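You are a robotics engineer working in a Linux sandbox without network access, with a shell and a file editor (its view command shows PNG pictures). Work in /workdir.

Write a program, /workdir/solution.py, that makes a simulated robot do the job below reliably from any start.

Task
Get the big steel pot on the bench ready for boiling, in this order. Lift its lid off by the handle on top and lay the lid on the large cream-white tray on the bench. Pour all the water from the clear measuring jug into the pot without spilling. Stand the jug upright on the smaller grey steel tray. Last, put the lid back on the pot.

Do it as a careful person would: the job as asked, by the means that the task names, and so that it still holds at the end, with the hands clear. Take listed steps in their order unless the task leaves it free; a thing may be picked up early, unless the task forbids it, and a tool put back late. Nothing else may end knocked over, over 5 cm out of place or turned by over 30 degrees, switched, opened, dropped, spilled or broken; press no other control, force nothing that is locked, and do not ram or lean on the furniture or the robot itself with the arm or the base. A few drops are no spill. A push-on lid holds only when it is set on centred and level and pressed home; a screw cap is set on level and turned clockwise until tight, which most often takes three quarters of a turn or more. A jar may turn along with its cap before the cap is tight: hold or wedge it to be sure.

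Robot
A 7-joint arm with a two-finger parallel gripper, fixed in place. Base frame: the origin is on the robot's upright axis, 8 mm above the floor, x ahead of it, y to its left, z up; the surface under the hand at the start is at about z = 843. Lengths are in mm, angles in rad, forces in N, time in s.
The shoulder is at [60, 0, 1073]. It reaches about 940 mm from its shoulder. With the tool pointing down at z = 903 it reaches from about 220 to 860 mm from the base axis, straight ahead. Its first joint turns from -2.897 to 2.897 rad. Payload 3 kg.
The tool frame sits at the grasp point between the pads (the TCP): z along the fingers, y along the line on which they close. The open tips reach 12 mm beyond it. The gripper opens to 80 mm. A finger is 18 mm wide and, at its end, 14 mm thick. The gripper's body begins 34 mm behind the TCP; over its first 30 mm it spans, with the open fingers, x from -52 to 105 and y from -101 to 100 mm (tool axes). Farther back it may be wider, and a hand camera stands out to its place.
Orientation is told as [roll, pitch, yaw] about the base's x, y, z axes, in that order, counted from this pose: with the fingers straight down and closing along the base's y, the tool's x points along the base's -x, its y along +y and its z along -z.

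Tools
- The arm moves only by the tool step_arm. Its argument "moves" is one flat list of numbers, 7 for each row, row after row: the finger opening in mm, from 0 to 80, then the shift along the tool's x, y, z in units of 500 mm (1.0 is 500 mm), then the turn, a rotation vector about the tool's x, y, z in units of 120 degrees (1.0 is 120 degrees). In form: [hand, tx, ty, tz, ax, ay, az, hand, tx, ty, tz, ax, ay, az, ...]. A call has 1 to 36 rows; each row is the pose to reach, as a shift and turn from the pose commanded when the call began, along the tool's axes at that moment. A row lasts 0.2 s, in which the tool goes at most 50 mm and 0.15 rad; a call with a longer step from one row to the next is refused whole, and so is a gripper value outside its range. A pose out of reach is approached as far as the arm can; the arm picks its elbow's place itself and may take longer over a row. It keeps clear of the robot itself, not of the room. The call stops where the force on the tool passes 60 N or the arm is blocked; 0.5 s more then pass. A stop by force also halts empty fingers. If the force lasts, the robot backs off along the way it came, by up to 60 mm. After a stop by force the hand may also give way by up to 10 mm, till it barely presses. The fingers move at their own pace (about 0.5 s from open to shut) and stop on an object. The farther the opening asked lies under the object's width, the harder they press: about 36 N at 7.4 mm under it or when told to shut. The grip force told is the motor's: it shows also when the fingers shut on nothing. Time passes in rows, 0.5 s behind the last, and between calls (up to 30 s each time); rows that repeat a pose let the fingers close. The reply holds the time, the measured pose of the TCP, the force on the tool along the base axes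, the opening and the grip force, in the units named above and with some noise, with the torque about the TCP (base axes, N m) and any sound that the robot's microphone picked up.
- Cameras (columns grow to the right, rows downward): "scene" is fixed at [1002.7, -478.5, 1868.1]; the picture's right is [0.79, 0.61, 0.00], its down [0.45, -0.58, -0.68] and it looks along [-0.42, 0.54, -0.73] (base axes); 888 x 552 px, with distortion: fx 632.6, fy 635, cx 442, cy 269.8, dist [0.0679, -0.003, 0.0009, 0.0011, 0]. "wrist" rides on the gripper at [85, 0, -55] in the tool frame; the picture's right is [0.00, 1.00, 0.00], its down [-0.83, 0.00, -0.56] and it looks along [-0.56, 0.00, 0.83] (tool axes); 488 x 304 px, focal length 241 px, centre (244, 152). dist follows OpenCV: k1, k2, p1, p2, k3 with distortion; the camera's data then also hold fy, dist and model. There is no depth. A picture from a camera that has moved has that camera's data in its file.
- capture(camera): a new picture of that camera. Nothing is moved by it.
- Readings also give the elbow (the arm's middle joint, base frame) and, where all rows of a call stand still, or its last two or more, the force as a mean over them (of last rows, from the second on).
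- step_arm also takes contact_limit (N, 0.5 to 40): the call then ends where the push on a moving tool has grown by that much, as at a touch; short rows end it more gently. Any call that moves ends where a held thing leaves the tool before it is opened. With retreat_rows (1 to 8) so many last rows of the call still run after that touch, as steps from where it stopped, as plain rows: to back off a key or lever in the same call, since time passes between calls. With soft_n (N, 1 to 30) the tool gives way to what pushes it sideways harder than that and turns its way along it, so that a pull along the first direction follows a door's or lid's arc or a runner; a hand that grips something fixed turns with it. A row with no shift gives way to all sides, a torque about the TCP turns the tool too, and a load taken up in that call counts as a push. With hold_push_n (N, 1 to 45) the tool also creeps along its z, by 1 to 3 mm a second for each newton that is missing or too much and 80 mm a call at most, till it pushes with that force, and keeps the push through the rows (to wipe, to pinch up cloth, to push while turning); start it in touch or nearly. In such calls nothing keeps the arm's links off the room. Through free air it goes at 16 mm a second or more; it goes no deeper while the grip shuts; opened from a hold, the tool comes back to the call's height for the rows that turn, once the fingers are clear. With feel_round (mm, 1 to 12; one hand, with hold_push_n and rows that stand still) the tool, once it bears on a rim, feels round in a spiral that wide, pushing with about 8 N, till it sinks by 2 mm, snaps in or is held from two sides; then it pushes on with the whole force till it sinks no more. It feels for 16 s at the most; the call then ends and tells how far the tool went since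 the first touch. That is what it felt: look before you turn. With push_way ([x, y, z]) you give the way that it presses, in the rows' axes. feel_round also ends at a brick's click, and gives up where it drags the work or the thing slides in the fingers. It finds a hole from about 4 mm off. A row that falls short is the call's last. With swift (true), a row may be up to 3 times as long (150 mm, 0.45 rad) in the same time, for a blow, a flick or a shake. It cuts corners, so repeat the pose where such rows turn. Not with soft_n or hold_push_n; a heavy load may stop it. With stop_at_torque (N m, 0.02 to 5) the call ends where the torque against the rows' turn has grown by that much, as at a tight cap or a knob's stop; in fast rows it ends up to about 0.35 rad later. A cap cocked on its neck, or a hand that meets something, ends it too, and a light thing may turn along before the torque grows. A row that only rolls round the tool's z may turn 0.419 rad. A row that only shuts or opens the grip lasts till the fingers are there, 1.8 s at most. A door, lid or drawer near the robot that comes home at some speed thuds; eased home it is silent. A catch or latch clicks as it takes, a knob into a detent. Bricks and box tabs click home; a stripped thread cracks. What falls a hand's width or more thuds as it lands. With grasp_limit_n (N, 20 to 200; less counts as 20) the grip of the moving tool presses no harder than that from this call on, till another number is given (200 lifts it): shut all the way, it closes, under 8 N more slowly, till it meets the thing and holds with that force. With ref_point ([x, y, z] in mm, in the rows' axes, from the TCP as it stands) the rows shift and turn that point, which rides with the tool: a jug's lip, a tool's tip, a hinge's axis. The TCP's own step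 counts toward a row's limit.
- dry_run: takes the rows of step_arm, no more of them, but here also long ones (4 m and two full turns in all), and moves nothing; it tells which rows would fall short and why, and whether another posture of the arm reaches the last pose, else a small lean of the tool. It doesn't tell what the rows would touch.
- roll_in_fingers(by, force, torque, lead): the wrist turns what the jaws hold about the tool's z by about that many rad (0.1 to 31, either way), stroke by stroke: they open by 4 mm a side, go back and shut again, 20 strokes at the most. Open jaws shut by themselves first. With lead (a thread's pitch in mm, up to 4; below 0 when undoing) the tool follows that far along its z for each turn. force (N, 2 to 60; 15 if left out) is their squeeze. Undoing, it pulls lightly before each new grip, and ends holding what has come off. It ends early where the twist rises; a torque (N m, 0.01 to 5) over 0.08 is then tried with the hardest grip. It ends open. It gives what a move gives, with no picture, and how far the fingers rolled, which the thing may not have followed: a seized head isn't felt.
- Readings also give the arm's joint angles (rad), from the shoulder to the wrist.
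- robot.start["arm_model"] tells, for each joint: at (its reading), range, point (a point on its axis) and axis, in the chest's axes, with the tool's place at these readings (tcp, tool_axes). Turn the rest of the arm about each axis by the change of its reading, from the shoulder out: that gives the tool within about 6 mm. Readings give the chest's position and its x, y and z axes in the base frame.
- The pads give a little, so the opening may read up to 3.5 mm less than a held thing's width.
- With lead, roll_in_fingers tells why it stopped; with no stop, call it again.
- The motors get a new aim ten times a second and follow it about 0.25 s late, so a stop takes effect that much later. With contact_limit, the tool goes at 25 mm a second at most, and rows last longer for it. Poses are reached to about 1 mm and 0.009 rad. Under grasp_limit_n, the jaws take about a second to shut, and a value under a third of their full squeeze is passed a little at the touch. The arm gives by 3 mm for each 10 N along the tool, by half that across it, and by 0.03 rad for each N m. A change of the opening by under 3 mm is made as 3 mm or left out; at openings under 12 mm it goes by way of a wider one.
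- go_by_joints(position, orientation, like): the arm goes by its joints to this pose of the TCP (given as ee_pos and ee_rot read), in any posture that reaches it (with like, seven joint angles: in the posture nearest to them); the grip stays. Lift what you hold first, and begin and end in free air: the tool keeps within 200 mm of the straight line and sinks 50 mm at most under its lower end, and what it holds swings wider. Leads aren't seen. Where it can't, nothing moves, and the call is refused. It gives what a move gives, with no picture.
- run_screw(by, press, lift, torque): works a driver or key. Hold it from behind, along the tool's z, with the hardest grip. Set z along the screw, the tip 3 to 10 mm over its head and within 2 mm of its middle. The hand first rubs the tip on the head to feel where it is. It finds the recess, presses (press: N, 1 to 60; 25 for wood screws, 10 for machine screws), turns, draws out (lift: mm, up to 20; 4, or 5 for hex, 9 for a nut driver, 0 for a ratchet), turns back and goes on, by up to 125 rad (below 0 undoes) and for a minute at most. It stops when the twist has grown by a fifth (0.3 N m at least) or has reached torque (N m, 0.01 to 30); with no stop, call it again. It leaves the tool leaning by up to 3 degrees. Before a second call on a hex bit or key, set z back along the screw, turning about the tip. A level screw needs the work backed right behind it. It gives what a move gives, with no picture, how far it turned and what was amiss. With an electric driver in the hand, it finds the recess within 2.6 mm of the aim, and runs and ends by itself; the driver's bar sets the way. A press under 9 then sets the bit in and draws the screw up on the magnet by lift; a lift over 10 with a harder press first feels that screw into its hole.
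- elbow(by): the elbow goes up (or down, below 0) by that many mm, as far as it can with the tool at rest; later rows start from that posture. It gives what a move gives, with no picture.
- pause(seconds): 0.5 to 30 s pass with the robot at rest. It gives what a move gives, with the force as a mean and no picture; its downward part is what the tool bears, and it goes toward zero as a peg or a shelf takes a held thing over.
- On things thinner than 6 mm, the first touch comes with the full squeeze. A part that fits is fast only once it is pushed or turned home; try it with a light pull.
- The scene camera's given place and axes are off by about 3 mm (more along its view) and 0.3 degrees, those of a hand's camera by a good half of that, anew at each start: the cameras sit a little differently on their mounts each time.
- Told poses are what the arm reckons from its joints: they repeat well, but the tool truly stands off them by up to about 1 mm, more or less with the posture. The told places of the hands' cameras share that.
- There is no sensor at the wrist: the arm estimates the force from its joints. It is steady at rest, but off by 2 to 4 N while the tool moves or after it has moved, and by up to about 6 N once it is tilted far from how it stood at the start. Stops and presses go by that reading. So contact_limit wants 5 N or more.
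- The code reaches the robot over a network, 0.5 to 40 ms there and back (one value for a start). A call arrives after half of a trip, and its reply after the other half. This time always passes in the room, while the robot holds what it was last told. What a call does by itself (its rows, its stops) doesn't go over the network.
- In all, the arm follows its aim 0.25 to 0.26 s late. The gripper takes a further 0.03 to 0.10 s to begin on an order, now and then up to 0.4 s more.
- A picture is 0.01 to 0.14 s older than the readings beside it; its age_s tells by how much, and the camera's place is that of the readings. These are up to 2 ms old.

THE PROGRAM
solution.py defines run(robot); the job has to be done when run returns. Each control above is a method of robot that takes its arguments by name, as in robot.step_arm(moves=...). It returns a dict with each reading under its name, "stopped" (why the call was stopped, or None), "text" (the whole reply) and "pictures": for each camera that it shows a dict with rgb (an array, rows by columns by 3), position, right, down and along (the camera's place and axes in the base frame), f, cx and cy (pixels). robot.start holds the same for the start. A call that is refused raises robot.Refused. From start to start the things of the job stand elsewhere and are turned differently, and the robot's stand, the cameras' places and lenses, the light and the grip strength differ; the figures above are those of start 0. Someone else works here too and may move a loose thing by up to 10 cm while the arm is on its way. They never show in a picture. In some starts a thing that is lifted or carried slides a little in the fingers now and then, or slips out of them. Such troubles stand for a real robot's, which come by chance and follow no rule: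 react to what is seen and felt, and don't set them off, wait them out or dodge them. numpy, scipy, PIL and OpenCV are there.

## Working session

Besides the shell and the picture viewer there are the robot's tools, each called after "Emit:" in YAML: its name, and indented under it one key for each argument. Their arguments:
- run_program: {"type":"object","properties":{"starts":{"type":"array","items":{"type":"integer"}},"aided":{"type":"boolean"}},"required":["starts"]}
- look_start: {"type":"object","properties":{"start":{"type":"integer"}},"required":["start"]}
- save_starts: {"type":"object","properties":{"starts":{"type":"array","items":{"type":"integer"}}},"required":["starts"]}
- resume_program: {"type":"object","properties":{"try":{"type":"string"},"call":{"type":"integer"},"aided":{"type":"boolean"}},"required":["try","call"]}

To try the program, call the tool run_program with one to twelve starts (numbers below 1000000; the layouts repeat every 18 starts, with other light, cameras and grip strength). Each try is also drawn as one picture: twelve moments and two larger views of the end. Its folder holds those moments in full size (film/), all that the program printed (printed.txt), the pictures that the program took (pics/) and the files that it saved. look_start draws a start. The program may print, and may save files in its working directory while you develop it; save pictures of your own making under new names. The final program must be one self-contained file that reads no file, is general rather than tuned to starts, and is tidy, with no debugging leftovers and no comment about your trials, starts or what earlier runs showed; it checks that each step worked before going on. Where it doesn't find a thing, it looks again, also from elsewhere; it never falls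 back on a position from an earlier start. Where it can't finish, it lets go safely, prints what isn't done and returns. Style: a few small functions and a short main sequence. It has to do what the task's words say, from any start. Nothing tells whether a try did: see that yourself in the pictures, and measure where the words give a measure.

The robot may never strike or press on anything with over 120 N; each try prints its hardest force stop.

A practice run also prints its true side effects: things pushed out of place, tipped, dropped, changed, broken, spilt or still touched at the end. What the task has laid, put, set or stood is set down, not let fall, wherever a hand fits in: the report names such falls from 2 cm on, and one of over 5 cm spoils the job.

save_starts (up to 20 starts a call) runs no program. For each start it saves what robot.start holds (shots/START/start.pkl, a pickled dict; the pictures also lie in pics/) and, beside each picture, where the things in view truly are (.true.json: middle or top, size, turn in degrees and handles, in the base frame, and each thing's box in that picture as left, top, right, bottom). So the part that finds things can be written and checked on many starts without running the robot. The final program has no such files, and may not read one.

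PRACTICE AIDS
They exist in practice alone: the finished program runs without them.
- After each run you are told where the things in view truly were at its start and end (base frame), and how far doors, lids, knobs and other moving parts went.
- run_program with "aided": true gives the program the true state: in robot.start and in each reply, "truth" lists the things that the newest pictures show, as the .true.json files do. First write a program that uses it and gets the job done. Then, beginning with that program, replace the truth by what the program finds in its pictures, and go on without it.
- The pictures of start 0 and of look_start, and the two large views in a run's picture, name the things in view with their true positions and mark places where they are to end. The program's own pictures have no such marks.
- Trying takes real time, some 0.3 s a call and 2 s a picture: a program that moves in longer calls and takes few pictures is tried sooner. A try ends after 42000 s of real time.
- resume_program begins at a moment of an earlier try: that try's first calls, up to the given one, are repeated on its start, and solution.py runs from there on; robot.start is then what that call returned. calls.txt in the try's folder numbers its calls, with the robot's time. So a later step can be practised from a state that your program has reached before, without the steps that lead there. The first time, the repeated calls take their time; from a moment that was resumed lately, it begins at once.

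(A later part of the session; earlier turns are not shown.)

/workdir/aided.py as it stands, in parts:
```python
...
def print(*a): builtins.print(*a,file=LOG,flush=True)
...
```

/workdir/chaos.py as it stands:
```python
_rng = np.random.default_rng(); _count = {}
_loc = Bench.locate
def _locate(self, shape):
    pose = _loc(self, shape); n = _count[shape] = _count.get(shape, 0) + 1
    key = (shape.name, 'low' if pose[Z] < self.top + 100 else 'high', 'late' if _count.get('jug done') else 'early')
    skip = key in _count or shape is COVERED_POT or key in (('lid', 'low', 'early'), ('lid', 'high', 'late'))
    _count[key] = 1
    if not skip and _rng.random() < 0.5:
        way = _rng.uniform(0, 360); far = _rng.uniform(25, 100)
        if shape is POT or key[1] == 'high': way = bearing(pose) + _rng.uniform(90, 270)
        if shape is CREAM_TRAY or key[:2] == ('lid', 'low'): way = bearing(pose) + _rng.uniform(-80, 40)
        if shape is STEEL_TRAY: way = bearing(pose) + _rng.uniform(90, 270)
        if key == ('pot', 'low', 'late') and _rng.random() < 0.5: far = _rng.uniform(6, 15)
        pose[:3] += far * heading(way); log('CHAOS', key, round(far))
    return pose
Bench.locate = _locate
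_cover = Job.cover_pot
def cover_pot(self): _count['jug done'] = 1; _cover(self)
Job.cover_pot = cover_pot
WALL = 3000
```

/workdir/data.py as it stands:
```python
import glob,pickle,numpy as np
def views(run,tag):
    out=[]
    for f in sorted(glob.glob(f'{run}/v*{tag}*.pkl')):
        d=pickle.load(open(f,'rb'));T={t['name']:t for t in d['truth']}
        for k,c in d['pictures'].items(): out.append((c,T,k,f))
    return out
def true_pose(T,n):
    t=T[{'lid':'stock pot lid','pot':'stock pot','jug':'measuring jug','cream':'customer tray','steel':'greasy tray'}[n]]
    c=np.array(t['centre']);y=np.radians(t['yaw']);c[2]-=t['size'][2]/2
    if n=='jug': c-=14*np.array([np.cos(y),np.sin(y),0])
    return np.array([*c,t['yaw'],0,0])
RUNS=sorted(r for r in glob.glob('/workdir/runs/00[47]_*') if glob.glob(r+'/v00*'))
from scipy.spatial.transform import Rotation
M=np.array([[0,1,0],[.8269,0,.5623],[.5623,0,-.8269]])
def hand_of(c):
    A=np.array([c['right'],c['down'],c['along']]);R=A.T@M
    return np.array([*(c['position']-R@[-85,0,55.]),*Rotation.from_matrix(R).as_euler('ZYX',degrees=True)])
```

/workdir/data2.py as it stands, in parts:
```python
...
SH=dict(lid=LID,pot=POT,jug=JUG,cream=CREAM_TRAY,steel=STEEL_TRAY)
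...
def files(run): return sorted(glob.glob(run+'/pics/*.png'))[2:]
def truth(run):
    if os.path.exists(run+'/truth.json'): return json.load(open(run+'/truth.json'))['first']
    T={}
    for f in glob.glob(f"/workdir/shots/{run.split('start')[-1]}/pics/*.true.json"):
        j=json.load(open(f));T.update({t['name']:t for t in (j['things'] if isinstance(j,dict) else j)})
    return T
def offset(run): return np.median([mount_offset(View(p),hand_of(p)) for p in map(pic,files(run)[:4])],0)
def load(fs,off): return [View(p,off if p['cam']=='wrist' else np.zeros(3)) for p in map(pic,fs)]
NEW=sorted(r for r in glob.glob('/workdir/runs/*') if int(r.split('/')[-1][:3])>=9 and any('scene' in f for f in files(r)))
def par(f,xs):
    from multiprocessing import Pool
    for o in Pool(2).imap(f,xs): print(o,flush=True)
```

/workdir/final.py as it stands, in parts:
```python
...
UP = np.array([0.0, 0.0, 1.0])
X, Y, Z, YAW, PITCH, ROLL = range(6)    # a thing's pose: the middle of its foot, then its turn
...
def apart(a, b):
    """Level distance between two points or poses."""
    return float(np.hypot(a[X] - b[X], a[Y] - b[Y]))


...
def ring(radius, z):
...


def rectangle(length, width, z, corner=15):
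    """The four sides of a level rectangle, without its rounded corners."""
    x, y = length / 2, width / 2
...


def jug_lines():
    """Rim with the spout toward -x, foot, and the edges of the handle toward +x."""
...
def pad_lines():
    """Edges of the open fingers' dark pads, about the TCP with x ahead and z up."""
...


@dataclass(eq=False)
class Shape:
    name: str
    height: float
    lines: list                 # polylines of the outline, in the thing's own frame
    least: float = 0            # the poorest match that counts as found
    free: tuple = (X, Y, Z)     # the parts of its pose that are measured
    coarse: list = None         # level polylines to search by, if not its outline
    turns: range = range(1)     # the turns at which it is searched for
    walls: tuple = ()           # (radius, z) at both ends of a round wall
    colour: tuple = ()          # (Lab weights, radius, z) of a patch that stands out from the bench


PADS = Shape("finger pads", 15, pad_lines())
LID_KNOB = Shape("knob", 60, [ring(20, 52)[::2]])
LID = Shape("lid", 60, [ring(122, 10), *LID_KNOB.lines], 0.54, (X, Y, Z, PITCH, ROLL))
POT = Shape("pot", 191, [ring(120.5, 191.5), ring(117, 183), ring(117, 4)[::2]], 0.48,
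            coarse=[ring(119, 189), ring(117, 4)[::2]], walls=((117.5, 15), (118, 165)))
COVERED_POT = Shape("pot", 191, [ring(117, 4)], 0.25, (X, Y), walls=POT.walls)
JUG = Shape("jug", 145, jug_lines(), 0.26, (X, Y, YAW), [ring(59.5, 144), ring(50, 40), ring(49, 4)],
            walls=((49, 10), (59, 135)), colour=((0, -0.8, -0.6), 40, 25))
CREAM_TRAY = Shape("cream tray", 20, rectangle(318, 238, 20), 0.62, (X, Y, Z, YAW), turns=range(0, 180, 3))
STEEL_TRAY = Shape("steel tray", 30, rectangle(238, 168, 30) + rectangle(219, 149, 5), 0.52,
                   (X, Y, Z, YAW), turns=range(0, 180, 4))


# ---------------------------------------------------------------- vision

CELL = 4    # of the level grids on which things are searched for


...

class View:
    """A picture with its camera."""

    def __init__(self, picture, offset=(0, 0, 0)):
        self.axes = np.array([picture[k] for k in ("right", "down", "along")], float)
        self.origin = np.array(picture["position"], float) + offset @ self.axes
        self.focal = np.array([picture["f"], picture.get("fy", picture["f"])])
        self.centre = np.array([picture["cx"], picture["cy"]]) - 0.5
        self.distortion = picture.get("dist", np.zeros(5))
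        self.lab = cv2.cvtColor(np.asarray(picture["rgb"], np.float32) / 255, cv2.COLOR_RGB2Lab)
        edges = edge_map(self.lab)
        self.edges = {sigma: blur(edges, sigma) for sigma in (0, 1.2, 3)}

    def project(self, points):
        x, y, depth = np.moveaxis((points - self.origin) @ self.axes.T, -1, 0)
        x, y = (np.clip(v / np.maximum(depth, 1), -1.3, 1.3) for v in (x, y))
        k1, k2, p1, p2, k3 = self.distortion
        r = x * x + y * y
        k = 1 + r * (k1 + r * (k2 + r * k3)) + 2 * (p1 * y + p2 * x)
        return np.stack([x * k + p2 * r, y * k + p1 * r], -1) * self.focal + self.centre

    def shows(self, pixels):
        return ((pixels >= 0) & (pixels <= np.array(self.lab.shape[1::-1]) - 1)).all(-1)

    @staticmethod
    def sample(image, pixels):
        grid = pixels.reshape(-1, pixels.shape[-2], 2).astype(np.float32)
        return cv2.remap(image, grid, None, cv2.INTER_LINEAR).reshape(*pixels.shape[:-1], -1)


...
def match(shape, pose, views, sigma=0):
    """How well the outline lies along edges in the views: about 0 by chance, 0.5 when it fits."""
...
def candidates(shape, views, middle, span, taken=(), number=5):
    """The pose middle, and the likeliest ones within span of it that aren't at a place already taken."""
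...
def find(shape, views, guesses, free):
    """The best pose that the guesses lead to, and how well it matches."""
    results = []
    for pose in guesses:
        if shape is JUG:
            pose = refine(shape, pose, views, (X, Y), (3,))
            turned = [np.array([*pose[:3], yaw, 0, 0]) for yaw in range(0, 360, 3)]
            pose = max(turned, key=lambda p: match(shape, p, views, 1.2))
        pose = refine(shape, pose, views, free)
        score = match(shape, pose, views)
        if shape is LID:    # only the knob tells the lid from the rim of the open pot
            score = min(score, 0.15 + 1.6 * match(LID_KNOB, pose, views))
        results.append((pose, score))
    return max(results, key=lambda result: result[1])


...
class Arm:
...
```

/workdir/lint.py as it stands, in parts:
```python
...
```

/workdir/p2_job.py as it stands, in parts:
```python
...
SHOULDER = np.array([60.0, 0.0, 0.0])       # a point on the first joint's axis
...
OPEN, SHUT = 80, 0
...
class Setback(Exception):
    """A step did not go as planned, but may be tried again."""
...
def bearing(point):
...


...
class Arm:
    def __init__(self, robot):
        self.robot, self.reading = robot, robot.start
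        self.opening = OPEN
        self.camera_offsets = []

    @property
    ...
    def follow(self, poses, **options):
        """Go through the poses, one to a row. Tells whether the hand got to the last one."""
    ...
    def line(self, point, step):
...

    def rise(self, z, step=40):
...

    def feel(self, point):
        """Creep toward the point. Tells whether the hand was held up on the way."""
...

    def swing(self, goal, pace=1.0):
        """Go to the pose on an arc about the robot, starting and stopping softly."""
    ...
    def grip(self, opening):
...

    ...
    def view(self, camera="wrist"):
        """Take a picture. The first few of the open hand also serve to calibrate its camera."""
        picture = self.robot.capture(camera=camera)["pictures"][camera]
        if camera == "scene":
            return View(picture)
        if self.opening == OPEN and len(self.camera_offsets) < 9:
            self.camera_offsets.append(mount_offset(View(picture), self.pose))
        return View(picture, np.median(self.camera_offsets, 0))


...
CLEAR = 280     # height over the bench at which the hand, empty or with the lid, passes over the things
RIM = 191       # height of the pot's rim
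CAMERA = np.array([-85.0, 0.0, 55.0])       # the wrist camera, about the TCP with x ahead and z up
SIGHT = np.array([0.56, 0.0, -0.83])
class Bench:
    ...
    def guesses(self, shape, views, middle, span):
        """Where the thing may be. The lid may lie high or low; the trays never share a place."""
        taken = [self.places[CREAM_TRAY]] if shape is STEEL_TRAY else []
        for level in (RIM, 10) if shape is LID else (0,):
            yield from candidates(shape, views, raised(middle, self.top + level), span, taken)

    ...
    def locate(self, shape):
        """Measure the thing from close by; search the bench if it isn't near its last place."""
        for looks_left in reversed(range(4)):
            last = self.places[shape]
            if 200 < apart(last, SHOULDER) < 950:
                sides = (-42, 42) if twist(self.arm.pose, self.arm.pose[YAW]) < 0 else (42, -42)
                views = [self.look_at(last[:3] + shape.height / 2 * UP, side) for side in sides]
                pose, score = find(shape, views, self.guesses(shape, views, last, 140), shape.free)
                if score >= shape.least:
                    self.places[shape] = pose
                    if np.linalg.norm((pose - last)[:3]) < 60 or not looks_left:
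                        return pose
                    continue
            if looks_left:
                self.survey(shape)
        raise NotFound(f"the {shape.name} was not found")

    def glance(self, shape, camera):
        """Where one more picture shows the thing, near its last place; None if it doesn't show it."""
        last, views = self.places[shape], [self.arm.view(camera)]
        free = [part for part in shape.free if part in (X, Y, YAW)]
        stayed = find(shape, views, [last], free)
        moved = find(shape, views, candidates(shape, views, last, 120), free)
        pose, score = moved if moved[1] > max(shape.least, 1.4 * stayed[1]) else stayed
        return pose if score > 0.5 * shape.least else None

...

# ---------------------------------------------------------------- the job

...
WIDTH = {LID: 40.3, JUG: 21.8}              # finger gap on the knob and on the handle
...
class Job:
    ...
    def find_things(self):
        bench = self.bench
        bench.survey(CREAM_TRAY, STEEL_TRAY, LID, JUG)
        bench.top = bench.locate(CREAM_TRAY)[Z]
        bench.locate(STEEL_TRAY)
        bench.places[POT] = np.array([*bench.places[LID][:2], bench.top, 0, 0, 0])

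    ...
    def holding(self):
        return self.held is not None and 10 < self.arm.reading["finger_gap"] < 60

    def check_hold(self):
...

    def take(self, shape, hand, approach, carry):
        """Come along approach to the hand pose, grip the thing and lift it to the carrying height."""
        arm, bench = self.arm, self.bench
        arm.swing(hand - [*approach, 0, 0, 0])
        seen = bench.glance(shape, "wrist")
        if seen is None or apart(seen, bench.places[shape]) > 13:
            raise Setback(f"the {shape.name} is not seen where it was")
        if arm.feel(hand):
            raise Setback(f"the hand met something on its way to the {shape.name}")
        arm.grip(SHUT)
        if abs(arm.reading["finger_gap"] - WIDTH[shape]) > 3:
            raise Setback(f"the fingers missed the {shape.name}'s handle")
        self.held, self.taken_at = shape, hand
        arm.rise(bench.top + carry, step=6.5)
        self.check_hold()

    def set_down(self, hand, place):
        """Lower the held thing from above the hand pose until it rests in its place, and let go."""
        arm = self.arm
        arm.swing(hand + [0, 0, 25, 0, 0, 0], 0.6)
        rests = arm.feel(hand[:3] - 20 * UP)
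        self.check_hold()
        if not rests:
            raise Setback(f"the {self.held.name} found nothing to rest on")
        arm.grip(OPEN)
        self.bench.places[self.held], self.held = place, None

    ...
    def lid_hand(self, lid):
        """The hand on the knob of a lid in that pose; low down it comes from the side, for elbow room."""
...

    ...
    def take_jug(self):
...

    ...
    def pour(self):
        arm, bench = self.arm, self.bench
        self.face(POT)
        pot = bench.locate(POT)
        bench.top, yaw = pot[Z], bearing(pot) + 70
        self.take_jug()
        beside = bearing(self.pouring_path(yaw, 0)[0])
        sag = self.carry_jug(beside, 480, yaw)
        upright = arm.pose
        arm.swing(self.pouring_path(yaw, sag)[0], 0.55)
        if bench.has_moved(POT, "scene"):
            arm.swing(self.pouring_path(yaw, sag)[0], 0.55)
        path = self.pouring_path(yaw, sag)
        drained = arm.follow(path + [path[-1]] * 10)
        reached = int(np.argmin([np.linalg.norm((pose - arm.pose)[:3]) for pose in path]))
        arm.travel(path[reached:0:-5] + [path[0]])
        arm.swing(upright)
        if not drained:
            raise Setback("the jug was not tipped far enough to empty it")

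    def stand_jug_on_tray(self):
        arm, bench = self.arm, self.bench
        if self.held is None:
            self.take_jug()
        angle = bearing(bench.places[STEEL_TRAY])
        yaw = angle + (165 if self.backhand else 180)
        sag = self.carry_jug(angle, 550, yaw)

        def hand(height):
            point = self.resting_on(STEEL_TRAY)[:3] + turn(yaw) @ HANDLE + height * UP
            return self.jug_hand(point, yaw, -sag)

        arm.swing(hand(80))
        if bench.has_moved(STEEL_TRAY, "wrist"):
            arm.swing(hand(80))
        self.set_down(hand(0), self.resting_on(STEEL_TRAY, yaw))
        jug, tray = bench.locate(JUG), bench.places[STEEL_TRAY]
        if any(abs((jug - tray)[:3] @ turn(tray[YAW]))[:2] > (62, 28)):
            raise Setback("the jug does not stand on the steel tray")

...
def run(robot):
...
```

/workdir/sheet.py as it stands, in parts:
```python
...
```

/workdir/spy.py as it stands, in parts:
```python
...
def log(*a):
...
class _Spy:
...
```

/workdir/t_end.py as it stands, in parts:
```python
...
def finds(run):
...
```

```bash
cd /workdir; cat > t_gl.py <<'E'
from data2 import *
from t_end import finds
N={'pot':'pot','cream tray':'cream','steel tray':'steel'}
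def one(run):
    o=run[-12:];T=truth(run);fs=files(run);off=offset(run);seen=set()
    for f in finds(run):
        if f[1]==1 and f[0] in N and f[4] not in seen:
            seen.add(f[4]);sh=SH[N[f[0]]];tp=true_pose(T,N[f[0]]);vs=load(fs[f[4]-1:f[4]],off);fr=[p for p in sh.free if p!=Z]
            p,s=find(sh,vs,[tp],fr);R=[find(sh,vs,[c],fr) for c in candidates(sh,vs,tp,120)]
            o+=f" |{f[0][:3]} {apart(p,tp):.0f} {s:.2f}/{max([b for a,b in R if apart(a,tp)>20]+[0]):.2f}"
    return o
par(one,[r for r in NEW if '010_start106' not in r])
E
python3 t_gl.py; for n in lid jug pot "steel tray" "cream tray"; do echo -n "$n close: "; grep -h "FIND $n 2" runs/01[34]*/log.txt | sed -E 's/.*\] ([0-9.]+) .* err ([0-9.]+) .*/\1:\2/' | sort -n | head -7 | tr '\n' ' '; echo -n " worst err: "; grep -h "FIND $n 2" runs/01[34]*/log.txt | sed -E 's/.* err ([0-9.]+) .*/\1/' | sort -n | tail -5 | tr '\n' ' '; echo; done; grep -h carry_jug runs/01[34]*/log.txt | awk '{printf "%s/%s ", $(NF-1),$NF}'
```

```text
s/009_start0 |cre 3 1.01/0.81 |pot 3 0.83/0.15 |ste 2 0.77/0.49 |pot 3 0.51/0.39
s/009_start9 |cre 4 0.82/0.62 |pot 4 0.76/0.23 |ste 1 0.82/0.73 |pot 3 0.45/0.38
010_start100 |cre 12 0.78/0.47 |pot 16 0.54/0.12 |ste 3 0.71/0.58
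010_start102 |cre 5 0.69/0.56 |pot 2 0.77/0.00 |ste 3 0.76/0.52 |pot 1 0.45/0.29
010_start104 |cre 11 0.72/0.41 |pot 9 0.81/0.22 |ste 1 0.77/0.40 |pot 9 0.48/0.31
010_start107 |cre 3 1.03/0.54 |pot 2 0.82/0.22 |ste 2 0.78/0.53 |pot 2 0.50/0.28
010_start110 |cre 7 1.00/0.49 |pot 8 0.81/0.15 |ste 2 0.76/0.56 |pot 8 0.46/0.29
010_start113 |cre 9 0.90/0.76 |pot 7 0.81/0.00 |ste 1 0.57/0.35 |pot 6 0.46/0.41
010_start114 |cre 7 0.82/0.53 |pot 6 0.50/0.15 |ste 2 0.75/0.39 |pot 6 0.51/0.28
013_start101 |cre 4 1.05/0.00 |pot 1 0.76/0.00 |ste 1 0.46/0.30 |pot 1 0.55/0.38
013_start106 |cre 8 1.20/0.72 |pot 5 0.80/0.00 |ste 1 0.50/0.34 |pot 5 0.52/0.36
013_start121 |cre 7 1.06/0.56 |pot 5 0.77/0.00 |ste 2 0.68/0.52 |pot 5 0.52/0.36
014_start201 |cre 6 0.99/0.00 |pot 8 0.62/0.23 |ste 2 0.51/0.44
014_start202 |cre 8 0.73/0.51 |pot 3 0.52/0.00 |ste 2 0.55/0.36 |pot 5 0.53/0.31
014_start205 |cre 5 1.06/0.50 |pot 5 0.81/0.15 |ste 2 0.62/0.45 |pot 5 0.58/0.29
014_start206 |cre 3 1.00/0.41 |pot 2 0.82/0.26 |ste 11 0.53/0.49 |pot 3 0.45/0.20
014_start210 |cre 13 0.80/0.00 |pot 14 0.79/0.21 |ste 2 0.80/0.61 |pot 13 0.61/0.36
014_start213 |cre 12 0.87/0.00 |pot 10 0.82/0.21 |ste 1 0.54/0.44 |pot 10 0.55/0.34
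014_start217 |cre 4 1.03/0.72 |pot 7 0.57/0.22 |ste 2 0.50/0.34
014_start219 |cre 4 0.52/0.42 |pot 6 0.42/0.23 |ste 3 0.60/0.49 |pot 7 0.35/0.21
lid close: 0.55:0.9 0.58:1.4 0.59:0.9 0.64:0.3 0.64:0.6 0.64:1.6 0.66:1.1  worst err: 2.4 3.1 3.1 3.2 3.3 
jug close: 0.16:16.8 0.17:732.3 0.18:1093.0 0.19:20.0 0.20:1308.9 0.32:3.1 0.36:0.5  worst err: 16.8 20.0 732.3 1093.0 1308.9 
pot close: 0.63:0.5 0.65:1.1 0.66:0.4 0.66:0.6 0.66:1.3 0.68:0.9 0.68:1.0  worst err: 1.5 1.5 1.5 1.5 1.6 
steel tray close: 0.73:2.2 0.74:1.2 0.76:4.0 0.79:1.8 0.79:2.3 0.79:3.0 0.80:1.5  worst err: 3.0 3.0 3.1 4.0 4.0 
cream tray close: 0.52:12.8 0.74:12.3 0.86:0.5 0.89:1.8 0.90:1.4 0.90:1.7 0.91:1.7  worst err: 1.7 1.8 2.0 12.3 12.8 
0/0 0/1 0/0 0/1 2/1 2/1 1/1 1/1 3/8 3/8 2/2 3/2 9/10 16/19 4/3 11/12 1/0 6/5 2/2 2/2 1/0 1/0 
```

```bash
cd /workdir; for r in $(grep -lE "FIND cream tray 2.* err 12" runs/01[34]*/log.txt); do echo $r; grep -E "FIND cream|CHAOS .'cream" $r | sed -E 's/ +/ /g' | cut -c1-110; done
```

```text
runs/014_start202/log.txt
FIND cream tray 5 views [136.2 429.5 833.5 51. 0. 0. ] 0.73 c9 pic5 err 11.1 -25.5 truetilt 0.0
FIND cream tray 2 views [140. 424.5 845.1 50.8 0. 0. ] 0.74 c13 pic7 err 12.3 -13.9 truetilt 0.0
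FIND cream tray 1 views [130.4 428.2 845.1 51.4 0. 0. ] 0.67 c41 pic18 err 6.7 -13.9 truetilt 0.0
FIND cream tray 1 views [130.3 428.2 845.1 51.4 0. 0. ] 0.67 c41 pic18 err 6.6 -13.9 truetilt 0.0
FIND cream tray 2 views [140.3 425.5 843.8 50.4 0. 0. ] 0.52 c54 pic22 err 12.8 -15.2 truetilt 0.0
FIND cream tray 5 views [128. 423.5 855.1 51.2 0. 0. ] 0.69 c63 pic27 err 1.5 -3.9 truetilt 0.0
FIND cream tray 2 views [127.8 420.3 860.9 51. 0. 0. ] 0.90 c67 pic29 err 1.7 1.9 truetilt 0.0
```

```bash
cd /workdir && python3 - <<'E'
def rep(a,b):
    global s
    assert s.count(a)==1,(s.count(a),a)
    s=s.replace(a,b)
s=open('p1_vision.py').read()
a=s.index('@dataclass');b=s.index('# ---------------------------------------------------------------- vision')
s=s[:a]+'''@dataclass(eq=False)
class Shape:
    name: str
    height: float
    lines: list                 # polylines of the outline, in the thing's own frame
    least: float = 0.5          # the poorest match that counts as found
    free: tuple = (X, Y, Z)     # the parts of its pose that are measured
    coarse: list = None         # level polylines to search by, if not its outline
    levels: tuple = (-8, 0, 8)  # the heights over the bench at which it is searched for
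    turns: range = range(1)     # and the turns
    walls: tuple = ()           # (radius, z) at both ends of a round wall
    colour: tuple = ()          # (Lab weights, radius, z) of a patch that stands out from the bench


PADS = Shape("finger pads", 15, pad_lines())
POT = Shape("pot", 191, [ring(120.5, 191.5), ring(117, 183), ring(117, 4)[::2]], least=0.45,
            coarse=[ring(119, 189), ring(117, 4)[::2]], walls=((117.5, 15), (118, 165)))
COVERED_POT = Shape("pot", POT.height, [ring(117, 4)], least=0.22, free=(X, Y), levels=(0,), walls=POT.walls)
LID = Shape("lid", 60, [ring(122, 10), ring(20, 52)[::2]], free=(X, Y, Z, PITCH, ROLL),
            levels=(POT.height, 10))
JUG = Shape("jug", 145, jug_lines(), least=0.25, free=(X, Y, YAW), levels=(0,),
            coarse=[ring(59.5, 144), ring(50, 40), ring(49, 4)],
            walls=((49, 10), (59, 135)), colour=((0, -0.8, -0.6), 40, 25))
CREAM_TRAY = Shape("cream tray", 20, rectangle(318, 238, 20), least=0.6, free=(X, Y, Z, YAW),
                   turns=range(0, 180, 3))
STEEL_TRAY = Shape("steel tray", 30, rectangle(238, 168, 30) + rectangle(219, 149, 5), free=(X, Y, Z, YAW),
                   turns=range(0, 180, 4))


'''+s[b:]
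rep('''        score = match(shape, pose, views)
        if shape is LID:    # only the knob tells the lid from the rim of the open pot
            score = min(score, 0.15 + 1.6 * match(LID_KNOB, pose, views))
        results.append((pose, score))
''','''        results.append((pose, match(shape, pose, views)))
''')
open('p1_vision.py','w').write(s)

s=open('p2_job.py').read()
rep('''        self.camera_offsets = []
''','''        self.wrist_offsets, self.scene_offset = [], np.zeros(3)
''')
s=s.replace("camera_offsets","wrist_offsets")
rep("            return View(picture)\n","            return View(picture, self.scene_offset)\n")
rep("RIM = 191       # height of the pot's rim\n","")
rep('''        """Where the thing may be. The lid may lie high or low; the trays never share a place."""''',
    '''        """Where the thing may be. The steel tray is not looked for where the cream one lies."""''')
rep("for level in (RIM, 10) if shape is LID else (0,):","for level in shape.levels:")
s=s.replace("RIM","POT.height")
rep("if 200 < apart(last, SHOULDER) < 950:","if 200 < apart(last, SHOULDER) < 950 and abs(bearing(last)) < 105:")
rep("pose, score = find(shape, views, self.guesses(shape, views, last, 140), shape.free)",
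    "pose, score = find(shape, views, [last, *self.guesses(shape, views, last, 140)], shape.free)")
a=s.index('    def glance(');b=s.index('# ---------------------------------------------------------------- the job')
s=s[:a]+'''    def glance(self, shape, *cameras):
        """Where new pictures show the thing, near its last place; None if they don't show it."""
        last, views = self.places[shape], [self.arm.view(camera) for camera in cameras]
        free = [part for part in shape.free if part in (X, Y, YAW)]
        stayed = find(shape, views, [last], free)
        moved = find(shape, views, candidates(shape, views, last, 120), free)
        pose, score = moved if moved[1] > 1.25 * stayed[1] else stayed
        return pose if score > 0.6 * shape.least else None

    def align_scene_camera(self, shape):
        """Make the scene camera agree with the wrist camera on a thing that has just been measured."""
        seen = self.glance(shape, "scene")
        if seen is not None and apart(seen, self.places[shape]) < 30:
            scene = self.arm.robot.start["pictures"]["scene"]
            self.arm.scene_offset += camera_axes(scene) @ (self.places[shape] - seen)[:3]

    def has_moved(self, shape, *cameras):
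        """Check on a thing while the hand is full, and note its new place if it has one."""
        seen = self.glance(shape, *cameras)
        if seen is None or apart(seen, self.places[shape]) < 18:
            return False
        self.places[shape] = seen
        return True


'''+s[b:]
rep('''        bench.top = bench.locate(CREAM_TRAY)[Z]
''','''        bench.top = bench.locate(CREAM_TRAY)[Z]
        bench.align_scene_camera(CREAM_TRAY)
''')
rep('''        bench.top, yaw = pot[Z], bearing(pot) + 70
''','''        bench.align_scene_camera(POT)
        bench.top = bench.places[JUG][Z] = pot[Z]
        yaw = bearing(pot) + 70
''')
rep('''        return self.held is not None and 10 < self.arm.reading["finger_gap"] < 60''',
    '''        return self.held is not None and self.arm.reading["finger_gap"] > WIDTH[self.held] / 2''')
rep('''        arm.swing(hand + [0, 0, 25, 0, 0, 0], 0.6)
        rests = arm.feel(hand[:3] - 20 * UP)
        self.check_hold()
        if not rests:
            raise Setback(f"the {self.held.name} found nothing to rest on")
''','''        arm.swing(hand + [0, 0, 35, 0, 0, 0], 0.6)
        rests = arm.feel(hand[:3] - 20 * UP)
        self.check_hold()
        if not rests or arm.pose[Z] > hand[Z] + 20:
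            raise Setback(f"the {self.held.name} did not come to rest at the right height")
''')
rep('''        arm, bench = self.arm, self.bench
        if self.holding():
''','''        arm, bench = self.arm, self.bench
        arm.grip(arm.opening)   # lets the fingers finish closing after a slip
        if self.holding():
''')
rep('''        if self.held is None:
            self.take_jug()
''','''        if self.held is None:
            bench.locate(STEEL_TRAY)
            self.take_jug()
''')
rep('bench.has_moved(STEEL_TRAY, "wrist")','bench.has_moved(STEEL_TRAY, "wrist", "scene")')
open('p2_job.py','w').write(s)

s=open('p1_vision.py').read()
rep('''class View:
    """A picture with its camera."""
''','''def camera_axes(picture):
    return np.array([picture[key] for key in ("right", "down", "along")], float)


class View:
    """A picture with its camera, whose place may be corrected by an offset along its own axes."""
''')
rep('''np.array([picture[k] for k in ("right", "down", "along")], float)''','camera_axes(picture)')
open('p1_vision.py','w').write(s)
E
cat > t_z.py <<'E'
from data2 import *
from t_end import finds
N={'pot':'pot','cream tray':'cream','steel tray':'steel'}
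def one(run):
    o=run[-12:];T=truth(run);fs=files(run);off=offset(run);seen=[];L=[]
    for f in finds(run):
        if f[1]==2 and f[0] in N and seen.count(f[0])<(2 if f[0][0]=='c' else 1):
            seen.append(f[0]);sh=SH[N[f[0]]];tp=true_pose(T,N[f[0]]);vs=load(fs[f[4]-2:f[4]],off)
            p,s=find(sh,vs,[c for z in sh.levels for c in candidates(sh,vs,np.array([tp[0]+9,tp[1]+7,850+z,tp[3],0,0]),140)],sh.free)
            o+=f" |{f[0][:3]} {apart(p,tp):.0f} z{p[2]-tp[2]:.0f} {s:.2f}"
        if f[:2]==('lid',2): L.append(match(LID,f[2],load(fs[f[4]-2:f[4]],off)))
    return o+f' lid min {min(L):.2f}'
par(one,[r for r in NEW if '010_start106' not in r][8:])
E
python3 t_z.py
cat > press.py <<'E'
_cover2 = Job.cover_pot
def cover_pot(self):
    _cover2(self); arm = self.arm; hand = self.lid_hand(self.bench.places[LID])
    arm.swing(hand + [0, 0, 60, 0, 0, 0]); arm.feel(hand); arm.grip(SHUT); z = arm.pose[Z]
    arm.follow(arm.line(hand[:3] - 20 * UP, 2), contact_limit=40); log('PRESS', arm.pose[Z] - z, arm.reading['contact_force'])
    arm.grip(OPEN); arm.rise(hand[Z] + 60); arm.view(); log('PRESSED', np.array(_Spy.T['stock pot lid']['centre']) - _Spy.T['stock pot']['centre'])
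Job.cover_pot = cover_pot
E
sed -i 's/if not skip and _rng.random() < 0.5:/if not skip and _rng.random() < (0.9 if shape is STEEL_TRAY or key == ("pot", "low", "late") else 0.0):/' chaos.py
cat p1_vision.py p2_job.py > final.py; python3 lint.py final.py; cat final.py spy.py dry.py chaos.py press.py > solution.py; python3 lint.py solution.py
```

```text
010_start114 |ste 2 z-1 0.96 |cre 2 z1 1.02 |cre 0 z-1 0.94 |pot 1 z-0 0.76 lid min 0.80
013_start101 |cre 1 z-2 0.95 |ste 3 z-4 0.80 |cre 1 z-2 0.89 |pot 2 z-2 0.72 lid min 0.59
013_start106 |cre 0 z-1 1.11 |ste 2 z-1 0.79 |cre 1 z-1 0.87 |pot 1 z0 0.77 lid min 0.70
013_start121 |cre 2 z0 1.18 |ste 4 z1 0.82 |cre 1 z0 0.96 |pot 1 z-1 0.71 lid min 0.73
014_start201 |cre 2 z-0 1.02 |ste 4 z-3 0.75 |cre 1 z-0 0.87 |pot 1 z-0 0.70 lid min 0.75
014_start202 |cre 2 z1 1.07 |ste 2 z-0 0.86 |cre 2 z1 0.89 |pot 0 z-0 0.73 lid min 0.82
014_start205 |cre 1 z-1 1.06 |ste 2 z-0 0.72 |cre 1 z-1 0.96 |pot 1 z-0 0.66 lid min 0.72
014_start206 |cre 1 z1 1.09 |ste 2 z-1 0.80 |cre 1 z0 0.95 |pot 1 z-1 0.83 lid min 0.77
014_start210 |cre 2 z2 1.09 |ste 1 z3 0.73 |cre 1 z2 0.91 |pot 1 z1 0.69 lid min 0.63
014_start213 |cre 1 z-0 1.09 |ste 2 z-2 0.80 |cre 1 z-0 0.94 |pot 0 z-0 0.65 lid min 0.70
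014_start217 |cre 1 z-1 1.08 |ste 4 z-1 0.89 |cre 2 z-1 0.92 |pot 2 z-0 0.64 lid min 0.70
014_start219 |cre 1 z-1 1.09 |ste 3 z-3 0.79 |cre 1 z-1 0.94 |pot 1 z-0 0.71 lid min 0.78
undefined set() unused {'__init__', 'run', '_'} longest 109 lines 730
undefined set() unused {'__getattr__', '__init__', '_'} longest 252 lines 814
```

Emit:
run_program:
  starts: [201,217,225,230,236]
  aided: true

```text
start 201: the program ran to its end; ended at 476 s after 244 calls; force stops 0; side effects: none; picture: runs/015_start201/film.png
truly, at the start (base frame, mm): stock pot lid middle [549.0, 355.0, 1071.0], turned -47.0 degrees; customer tray middle [200.0, 389.0, 859.0], turned -172.0 degrees; measuring jug middle [627.0, -45.0, 922.0], turned 55.0 degrees; stock pot middle [629.0, 271.0, 945.0], turned 43.0 degrees; greasy tray middle [741.0, -229.0, 864.0], turned 22.0 degrees
truly, at the end (base frame, mm): stock pot lid middle [630.0, 273.0, 1064.0], turned -58.0 degrees; customer tray middle [200.0, 389.0, 859.0], turned -172.0 degrees; measuring jug middle [733.0, -221.0, 926.0], turned 142.0 degrees; stock pot middle [629.0, 273.0, 945.0], turned 44.0 degrees; greasy tray middle [741.0, -229.0, 864.0], turned 22.0 degrees
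truly, parts that move: film wrapper power switch turns from 0 (shut) to 90 (open) degrees: 0 at the start, 0 to 0 on the way, 0 at the end; packing bench drawer one slides from 0 (shut) to 288 (open) mm: 0 at the start, 0 to 0 on the way, 0 at the end; packing bench drawer two slides from 0 (shut) to 288 (open) mm: 0 at the start, 0 to 0 on the way, 0 at the end; utensil steriliser door turns from 0 (shut) to 105 (open) degrees: 0 at the start, 0 to 0 on the way, 0 at the end
Setback: the lid does not sit level in the pot
Setback: the hand fell short of its aim
Setback: the hand fell short of its aim
Setback: the hand fell short of its aim
Setback: the hand fell short of its aim
Not done: put the lid back on the pot
time 475.7 wall 902

start 217: the program ran to its end; ended at 473 s after 244 calls; force stops 0; side effects: none; picture: runs/015_start217/film.png
truly, at the start (base frame, mm): stock pot lid middle [643.0, -191.0, 1078.0], turned -96.0 degrees; customer tray middle [542.0, 165.0, 867.0], turned -6.0 degrees; measuring jug middle [435.0, -194.0, 929.0], turned 97.0 degrees; stock pot middle [741.0, -194.0, 953.0], turned -15.0 degrees; greasy tray middle [332.0, -568.0, 872.0], turned -126.0 degrees
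truly, at the end (base frame, mm): stock pot lid middle [743.0, -193.0, 1071.0], turned -96.0 degrees; customer tray middle [542.0, 165.0, 867.0], turned -6.0 degrees; measuring jug middle [327.0, -556.0, 933.0], turned 118.0 degrees; stock pot middle [742.0, -193.0, 953.0], turned -15.0 degrees; greasy tray middle [332.0, -568.0, 872.0], turned -126.0 degrees
truly, parts that move: film wrapper power switch turns from 0 (shut) to 90 (open) degrees: 0 at the start, 0 to 0 on the way, 0 at the end; packing bench drawer one slides from 0 (shut) to 288 (open) mm: 0 at the start, 0 to 0 on the way, 0 at the end; packing bench drawer two slides from 0 (shut) to 288 (open) mm: 0 at the start, 0 to 0 on the way, 0 at the end
Setback: the lid does not sit level in the pot
Setback: the hand fell short of its aim
Setback: the hand fell short of its aim
Setback: the hand fell short of its aim
Setback: the hand fell short of its aim
Not done: put the lid back on the pot
time 473.4 wall 867

start 225: the program ran to its end; ended at 288 s after 129 calls; force stops 0; side effects: kitchen jug tipped; spilled 232 ml or g; spilled 43 ml, which were soaked up; something was spilt; picture: runs/015_start225/film.png
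truly, at the start (base frame, mm): stock pot lid middle [573.0, 321.0, 1077.0], turned -51.0 degrees; customer tray middle [292.0, 367.0, 866.0], turned 25.0 degrees; measuring jug middle [444.0, 44.0, 928.0], turned 56.0 degrees; stock pot middle [644.0, 232.0, 952.0], turned 39.0 degrees; greasy tray middle [823.0, -303.0, 871.0], turned -36.0 degrees
truly, at the end (base frame, mm): stock pot lid middle [292.0, 367.0, 899.0], turned 25.0 degrees; customer tray middle [292.0, 367.0, 866.0], turned 25.0 degrees; measuring jug middle [376.0, 98.0, 904.0], turned -152.0 degrees; stock pot middle [644.0, 232.0, 952.0], turned 39.0 degrees; greasy tray middle [823.0, -303.0, 871.0], turned -36.0 degrees
truly, parts that move: film wrapper power switch turns from 0 (shut) to 90 (open) degrees: 0 at the start, 0 to 0 on the way, 0 at the end; utensil steriliser door turns from 0 (shut) to 105 (open) degrees: -0 at the start, -0 to -0 on the way, 0 at the end; packing bench drawer two slides from 0 (shut) to 288 (open) mm: 0 at the start, 0 to 0 on the way, 0 at the end; packing bench drawer one slides from 0 (shut) to 288 (open) mm: 0 at the start, 0 to 0 on the way, -0 at the end; wrapping film bar slides from 0 (shut) to 270 (open) mm: 0 at the start, 0 to 0 on the way, 0 at the end
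Setback: the jug did not come to rest at the right height
Setback: the jug was not found
Not done: stand the jug on the steel tray; put the lid back on the pot
time 288.2 wall 1212

start 230: the program ran to its end; ended at 463 s after 244 calls; force stops 0; side effects: none; picture: runs/015_start230/film.png
truly, at the start (base frame, mm): stock pot lid middle [534.0, 455.0, 1070.0], turned -40.0 degrees; customer tray middle [243.0, 517.0, 858.0], turned 50.0 degrees; measuring jug middle [587.0, 73.0, 921.0], turned 43.0 degrees; stock pot middle [506.0, 363.0, 944.0], turned -46.0 degrees; greasy tray middle [781.0, -42.0, 863.0], turned -49.0 degrees
truly, at the end (base frame, mm): stock pot lid middle [511.0, 362.0, 1063.0], turned -43.0 degrees; customer tray middle [244.0, 517.0, 858.0], turned 50.0 degrees; measuring jug middle [774.0, -42.0, 925.0], turned 160.0 degrees; stock pot middle [509.0, 362.0, 944.0], turned -46.0 degrees; greasy tray middle [781.0, -42.0, 863.0], turned -49.0 degrees
truly, parts that move: film wrapper power switch turns from 0 (shut) to 90 (open) degrees: 0 at the start, 0 to 0 on the way, 0 at the end; packing bench drawer one slides from 0 (shut) to 288 (open) mm: 0 at the start, 0 to 0 on the way, 0 at the end; packing bench drawer two slides from 0 (shut) to 288 (open) mm: 0 at the start, 0 to 0 on the way, 0 at the end; utensil steriliser door turns from 0 (shut) to 105 (open) degrees: 0 at the start, 0 to 0 on the way, 0 at the end
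Setback: the lid does not sit level in the pot
Setback: the hand fell short of its aim
Setback: the hand fell short of its aim
Setback: the hand fell short of its aim
Setback: the hand fell short of its aim
Not done: put the lid back on the pot
time 463.1 wall 879

start 236: the program ran to its end; ended at 487 s after 249 calls; force stops 0; side effects: none; picture: runs/015_start236/film.png
truly, at the start (base frame, mm): stock pot lid middle [544.0, 397.0, 1065.0], turned -44.0 degrees; customer tray middle [161.0, 411.0, 853.0], turned 149.0 degrees; measuring jug middle [512.0, 51.0, 916.0], turned 43.0 degrees; stock pot middle [599.0, 360.0, 939.0], turned 49.0 degrees; greasy tray middle [759.0, -142.0, 858.0], turned -121.0 degrees; label roll middle [767.0, 514.0, 1472.0], turned -48.0 degrees; label roll middle [835.0, 448.0, 1472.0], turned -45.0 degrees
truly, at the end (base frame, mm): stock pot lid middle [598.0, 368.0, 1058.0], turned -48.0 degrees; customer tray middle [161.0, 412.0, 853.0], turned 149.0 degrees; measuring jug middle [748.0, -136.0, 920.0], turned 151.0 degrees; stock pot middle [598.0, 367.0, 939.0], turned 49.0 degrees; greasy tray middle [759.0, -142.0, 858.0], turned -121.0 degrees
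truly, parts that move: film wrapper power switch turns from 0 (shut) to 90 (open) degrees: 0 at the start, 0 to 0 on the way, 0 at the end; packing bench drawer one slides from 0 (shut) to 288 (open) mm: 0 at the start, 0 to 0 on the way, 0 at the end; packing bench drawer two slides from 0 (shut) to 288 (open) mm: 0 at the start, 0 to 0 on the way, 0 at the end; utensil steriliser door turns from 0 (shut) to 105 (open) degrees: 0 at the start, 0 to 0 on the way, 0 at the end
Setback: the hand fell short of its aim
Setback: the hand fell short of its aim
Setback: the hand fell short of its aim
Setback: the hand fell short of its aim
Setback: the hand fell short of its aim
Not done: put the lid back on the pot
time 487.1 wall 926
```

```bash
cd /workdir; for r in runs/015_*; do echo $r; grep -E "CHAOS|has_moved.*True|PRESS" $r/log.txt | tr -d "'()[]" | tr '\n' ';'; echo; done
```

```text
runs/015_start201
CHAOS steel tray, low, early 65;RET has_moved steel tray, ,  True ;CHAOS pot, low, late 9;PRESS -0.2999999999999545 -0.8, -1.9, 31.5;PRESS -0.20000000000004547 -1.2, -4.6, 31.2;PRESS -0.20000000000004547 -1.3, -1.0, 30.3;PRESS -0.1999999999998181 0.8, -2.4, 32.6;
runs/015_start217
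CHAOS pot, low, late 12;PRESS -0.20000000000004547 -2.9, -3.0, 22.3;PRESS -0.10000000000013642 -4.2, -2.6, 26.9;PRESS -0.20000000000004547 -3.4, -0.3, 28.0;PRESS -0.10000000000013642 -3.9, -0.9, 26.1;
runs/015_start225
CHAOS steel tray, low, early 59;RET has_moved steel tray, ,  True ;
runs/015_start230
CHAOS steel tray, low, early 81;RET has_moved steel tray, ,  True ;CHAOS pot, low, late 32;RET has_moved pot,  True ;PRESS -2.400000000000091 -0.8, 2.2, 30.0;PRESS -0.5 -5.0, -1.6, 35.7;PRESS -4.900000000000091 1.0, 0.7, 26.5;PRESS -3.0 -3.2, -0.5, 27.9;
runs/015_start236
CHAOS steel tray, low, early 43;RET has_moved steel tray, ,  True ;PRESS -0.5 -1.8, -1.1, 26.2;PRESS -0.7999999999999545 -1.3, -4.7, 27.6;PRESS -0.2999999999999545 -2.9, -3.2, 30.6;PRESS -0.40000000000009095 -1.3, -1.2, 26.9;PRESS -0.40000000000009095 -1.5, -4.4, 29.8;
```

```bash
cd /workdir; sed -E 's/ w[0-9]+//; s/ q \[[^]]*\]//; s/ +/ /g' runs/015_start225/log.txt | cut -c1-150 | awk '/FIND jug 2/{p=1} p' | head -36; python3 sheet.py 2 0.8 $(ls runs/015_start225/pics/*wrist.png | sed -n '24,27p')
```

```text
FIND jug 2 views [435. 32.1 855.9 55.3 0. 0. ] 0.47 c59 pic25 err 1.2 0.4 truetilt 0.0
 c60 step t133.6 [473.7, 86.5, 1101.7] [ 0.3 12. 55.1] F [1.3, 0.7, 0.9] gap 80.0 
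FIND jug 1 views [433.5 30.9 855.9 257.6 0. 0. ] 0.43 c61 pic26 err 3.0 0.4 truetilt 0.0
FIND jug 1 views [433.5 30.9 855.9 257.6 0. 0. ] 0.43 c61 pic26 err 3.0 0.4 truetilt 0.0
 c62 step t140.1 [472.9, 86.4, 992.5] [ 0.3 12.1 55.1] F [1.7, 1.1, -1.6] gap 80.0 
 c63 step t141.4 [473.0, 86.4, 992.7] [ 0.4 12. 55.1] F [1.7, 1.1, -1.4] gap 21.8 
 c64 step t149.0 [471.8, 86.6, 1217.3] [ 0.1 11.8 55. ] F [1.6, 2.6, -5.3] gap 21.8 
 c65 step t151.7 [455.2, 273.0, 1217.2] [ 0. 11.9 91.6] F [1.2, 2.7, -4.4] gap 21.8 
RET carry_jug ['', '', ''] 1 1
 c67 step t154.3 [513.7, 312.5, 1236.9] [ 0. -11.7 92.2] F [0.7, 1.1, -4.8] gap 21.8 
FIND pot 1 views [643.2 234. 855.9 0. 0. 0. ] 0.45 c68 pic28 err 2.2 -0.6 truetilt 0.0
FIND pot 1 views [643.2 234. 855.9 0. 0. 0. ] 0.45 c68 pic28 err 2.2 -0.6 truetilt 0.0
RET has_moved ['pot', ''] False 
 c69 step t157.8 [523.0, 313.9, 1238.9] [ 0.1 -15.1 91.8] F [1.1, 1.3, -3.7] gap 21.8 
 c70 step t158.8 [515.0, 312.3, 1237.2] [ -0.2 -12. 91.8] F [1.9, 0.8, -4.5] gap 21.8 
 c71 step t160.5 [454.9, 273.7, 1217.1] [ 0. 11.7 91.5] F [-0.6, 1.3, -5.3] gap 21.8 
RET attempt ['pour'] True 
 c72 step t166.9 [557.4, -235.4, 1218.9] [ 0.3 12.2 139.4] F [1.0, 1.2, -4.6] gap 21.8 
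RET carry_jug ['', '', ''] 1 8
 c74 step t169.2 [732.1, -296.2, 1074.7] [ -0.1 13. 140.1] F [0.2, 1.1, -4.2] gap 21.8 
FIND steel tray 2 views [ 824.2 -300.9 855.4 144.2 0. 0. ] 0.63 c76 pic31 err 2.4 -0.6 truetilt 0.0
FIND steel tray 2 views [ 824.2 -300.9 855.4 144.2 0. 0. ] 0.63 c76 pic31 err 2.5 -0.6 truetilt 0.0
RET has_moved ['steel tray', '', ''] True 
 c77 step t170.9 [773.0, -257.9, 1075.6] [ -0.1 13. 140.1] F [-0.5, 1.0, -5.5] gap 21.8 
 c78 step t172.1 [773.1, -257.7, 1030.4] [ -0.1 12.9 139.1] F [0.7, 1.9, -3.6] gap 21.8 
 c79 step t173.8 [773.3, -257.5, 1016.4] [ 0. 13.3 139.2] F [-1.3, 2.0, -2.7] gap 21.8 stopped in row 6: the force on the tool changed by as much as w
 c80 step t174.8 [773.5, -257.3, 1016.9] [ 0. 12.9 139.2] F [-1.1, 1.6, -3.5] gap 21.8 
 c81 step t178.8 [774.0, -258.0, 1218.4] [ 0. 12.8 139.2] F [-1.1, 1.4, -5.3] gap 21.8 
 c82 step t186.9 [472.0, 86.5, 1217.6] [-0.1 12.1 55.7] F [2.4, 1.6, -3.1] gap 21.8 
 c83 step t194.7 [471.9, 86.3, 1074.6] [-0.1 12.1 55.7] F [1.8, 2.7, -5.0] gap 21.8 
 c84 step t198.5 [471.4, 86.0, 1017.5] [ 0. 12.1 55.2] F [0.6, 2.2, -4.3] gap 21.8 stopped in row 16: the force on the tool changed by as much as was 
MOVED measuring jug [-24. -51. -9.] 198.5
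 c85 step t199.9 [471.9, 86.3, 1018.0] [-0.1 11.9 55.2] F [1.2, 2.6, -0.1] gap 80.0 
MOVED measuring jug [18. 40. 14.] 199.9
 c86 step t201.2 [471.6, 86.3, 1155.5] [-0.1 12. 55.3] F [1.9, 1.2, -1.9] gap 80.0 
MOVED measuring jug [-67. 56. -42.] 201.2
```

View /workdir/pics/s.png

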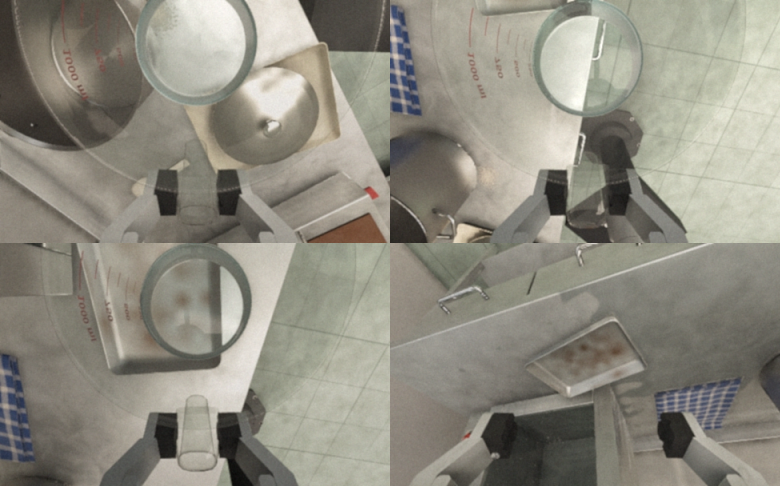

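```bash
cd /workdir; sed -n '84,85p' runs/015_start225/calls.txt; cat final.py > solution.py; cat >> solution.py <<'E'
def run(robot):
    np.set_printoptions(precision=1,suppress=True)
    arm=Arm(robot)
    def say(tag,r):
        t=[t for t in r['truth'] if t['name']=='measuring jug'][0];print(tag,t['centre'],t['yaw'],t['tilt'],t['handles'],arm.reading['finger_gap'],arm.reading['contact_force'])
    robot.capture(camera='wrist');say('held',robot.capture(camera='scene'));print(arm.pose)
    for g in (25,29,34,45,60,80):
        arm.grip(g);say(g,arm.reading)
    robot.capture(camera='wrist')
E
```

```text
84 198.5 s step_arm
85 199.9 s step_arm
```

Emit:
resume_program:
  try: "015_start225"
  call: 84
  aided: true

```text
start 225: the program ran to its end; ended at 205 s after 9 calls; force stops 0; side effects: none; picture: runs/016_start225/film.png
truly, at the start (base frame, mm): stock pot lid middle [573.0, 321.0, 1077.0], turned -51.0 degrees; customer tray middle [292.0, 367.0, 866.0], turned 25.0 degrees; measuring jug middle [444.0, 44.0, 928.0], turned 56.0 degrees; stock pot middle [644.0, 232.0, 952.0], turned 39.0 degrees; greasy tray middle [823.0, -303.0, 871.0], turned -36.0 degrees
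truly, at the end (base frame, mm): stock pot lid middle [292.0, 367.0, 899.0], turned 25.0 degrees; customer tray middle [292.0, 367.0, 866.0], turned 25.0 degrees; measuring jug middle [435.0, 40.0, 928.0], turned 65.0 degrees; stock pot middle [644.0, 232.0, 952.0], turned 39.0 degrees; greasy tray middle [823.0, -303.0, 871.0], turned -36.0 degrees; packing bench drawer one middle [497.0, 38.0, 728.0], slid to 0.0 (shut 0.0, open 288.0)
truly, parts that move: packing bench drawer one slides from 0 (shut) to 288 (open) mm: 0 at the start, 0 to 0 on the way, 0 at the end; utensil steriliser door turns from 0 (shut) to 105 (open) degrees: -0 at the start, -0 to -0 on the way, -0 at the end; packing bench drawer two slides from 0 (shut) to 288 (open) mm: 0 at the start, 0 to 0 on the way, 0 at the end; packing bench drawer three slides from 0 (shut) to 288 (open) mm: 0 at the start, 0 to 0 on the way, 0 at the end
held [449.0, 53.0, 941.0] 55.0 12 [[493.0, 116.0, 965.0]] 21.8 [0.6, 2.2, -4.3]
[ 471.5   86.2 1017.3   55.2   12.1    0. ]
25 [435.0, 40.0, 928.0] 65.0 0 [[468.0, 113.0, 936.0]] 24.8 [1.1, 1.7, -0.5]
29 [435.0, 40.0, 928.0] 65.0 0 [[468.0, 113.0, 936.0]] 28.8 [1.2, 1.7, -0.5]
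34 [435.0, 40.0, 928.0] 65.0 0 [[468.0, 113.0, 936.0]] 33.8 [1.2, 1.7, -0.5]
45 [435.0, 40.0, 928.0] 65.0 0 [[468.0, 113.0, 936.0]] 44.8 [1.2, 1.7, -0.5]
60 [435.0, 40.0, 928.0] 65.0 0 [[468.0, 113.0, 936.0]] 59.8 [1.1, 1.7, -0.5]
80 [435.0, 40.0, 928.0] 65.0 0 [[468.0, 113.0, 936.0]] 79.8 [1.2, 1.7, -0.5]
```

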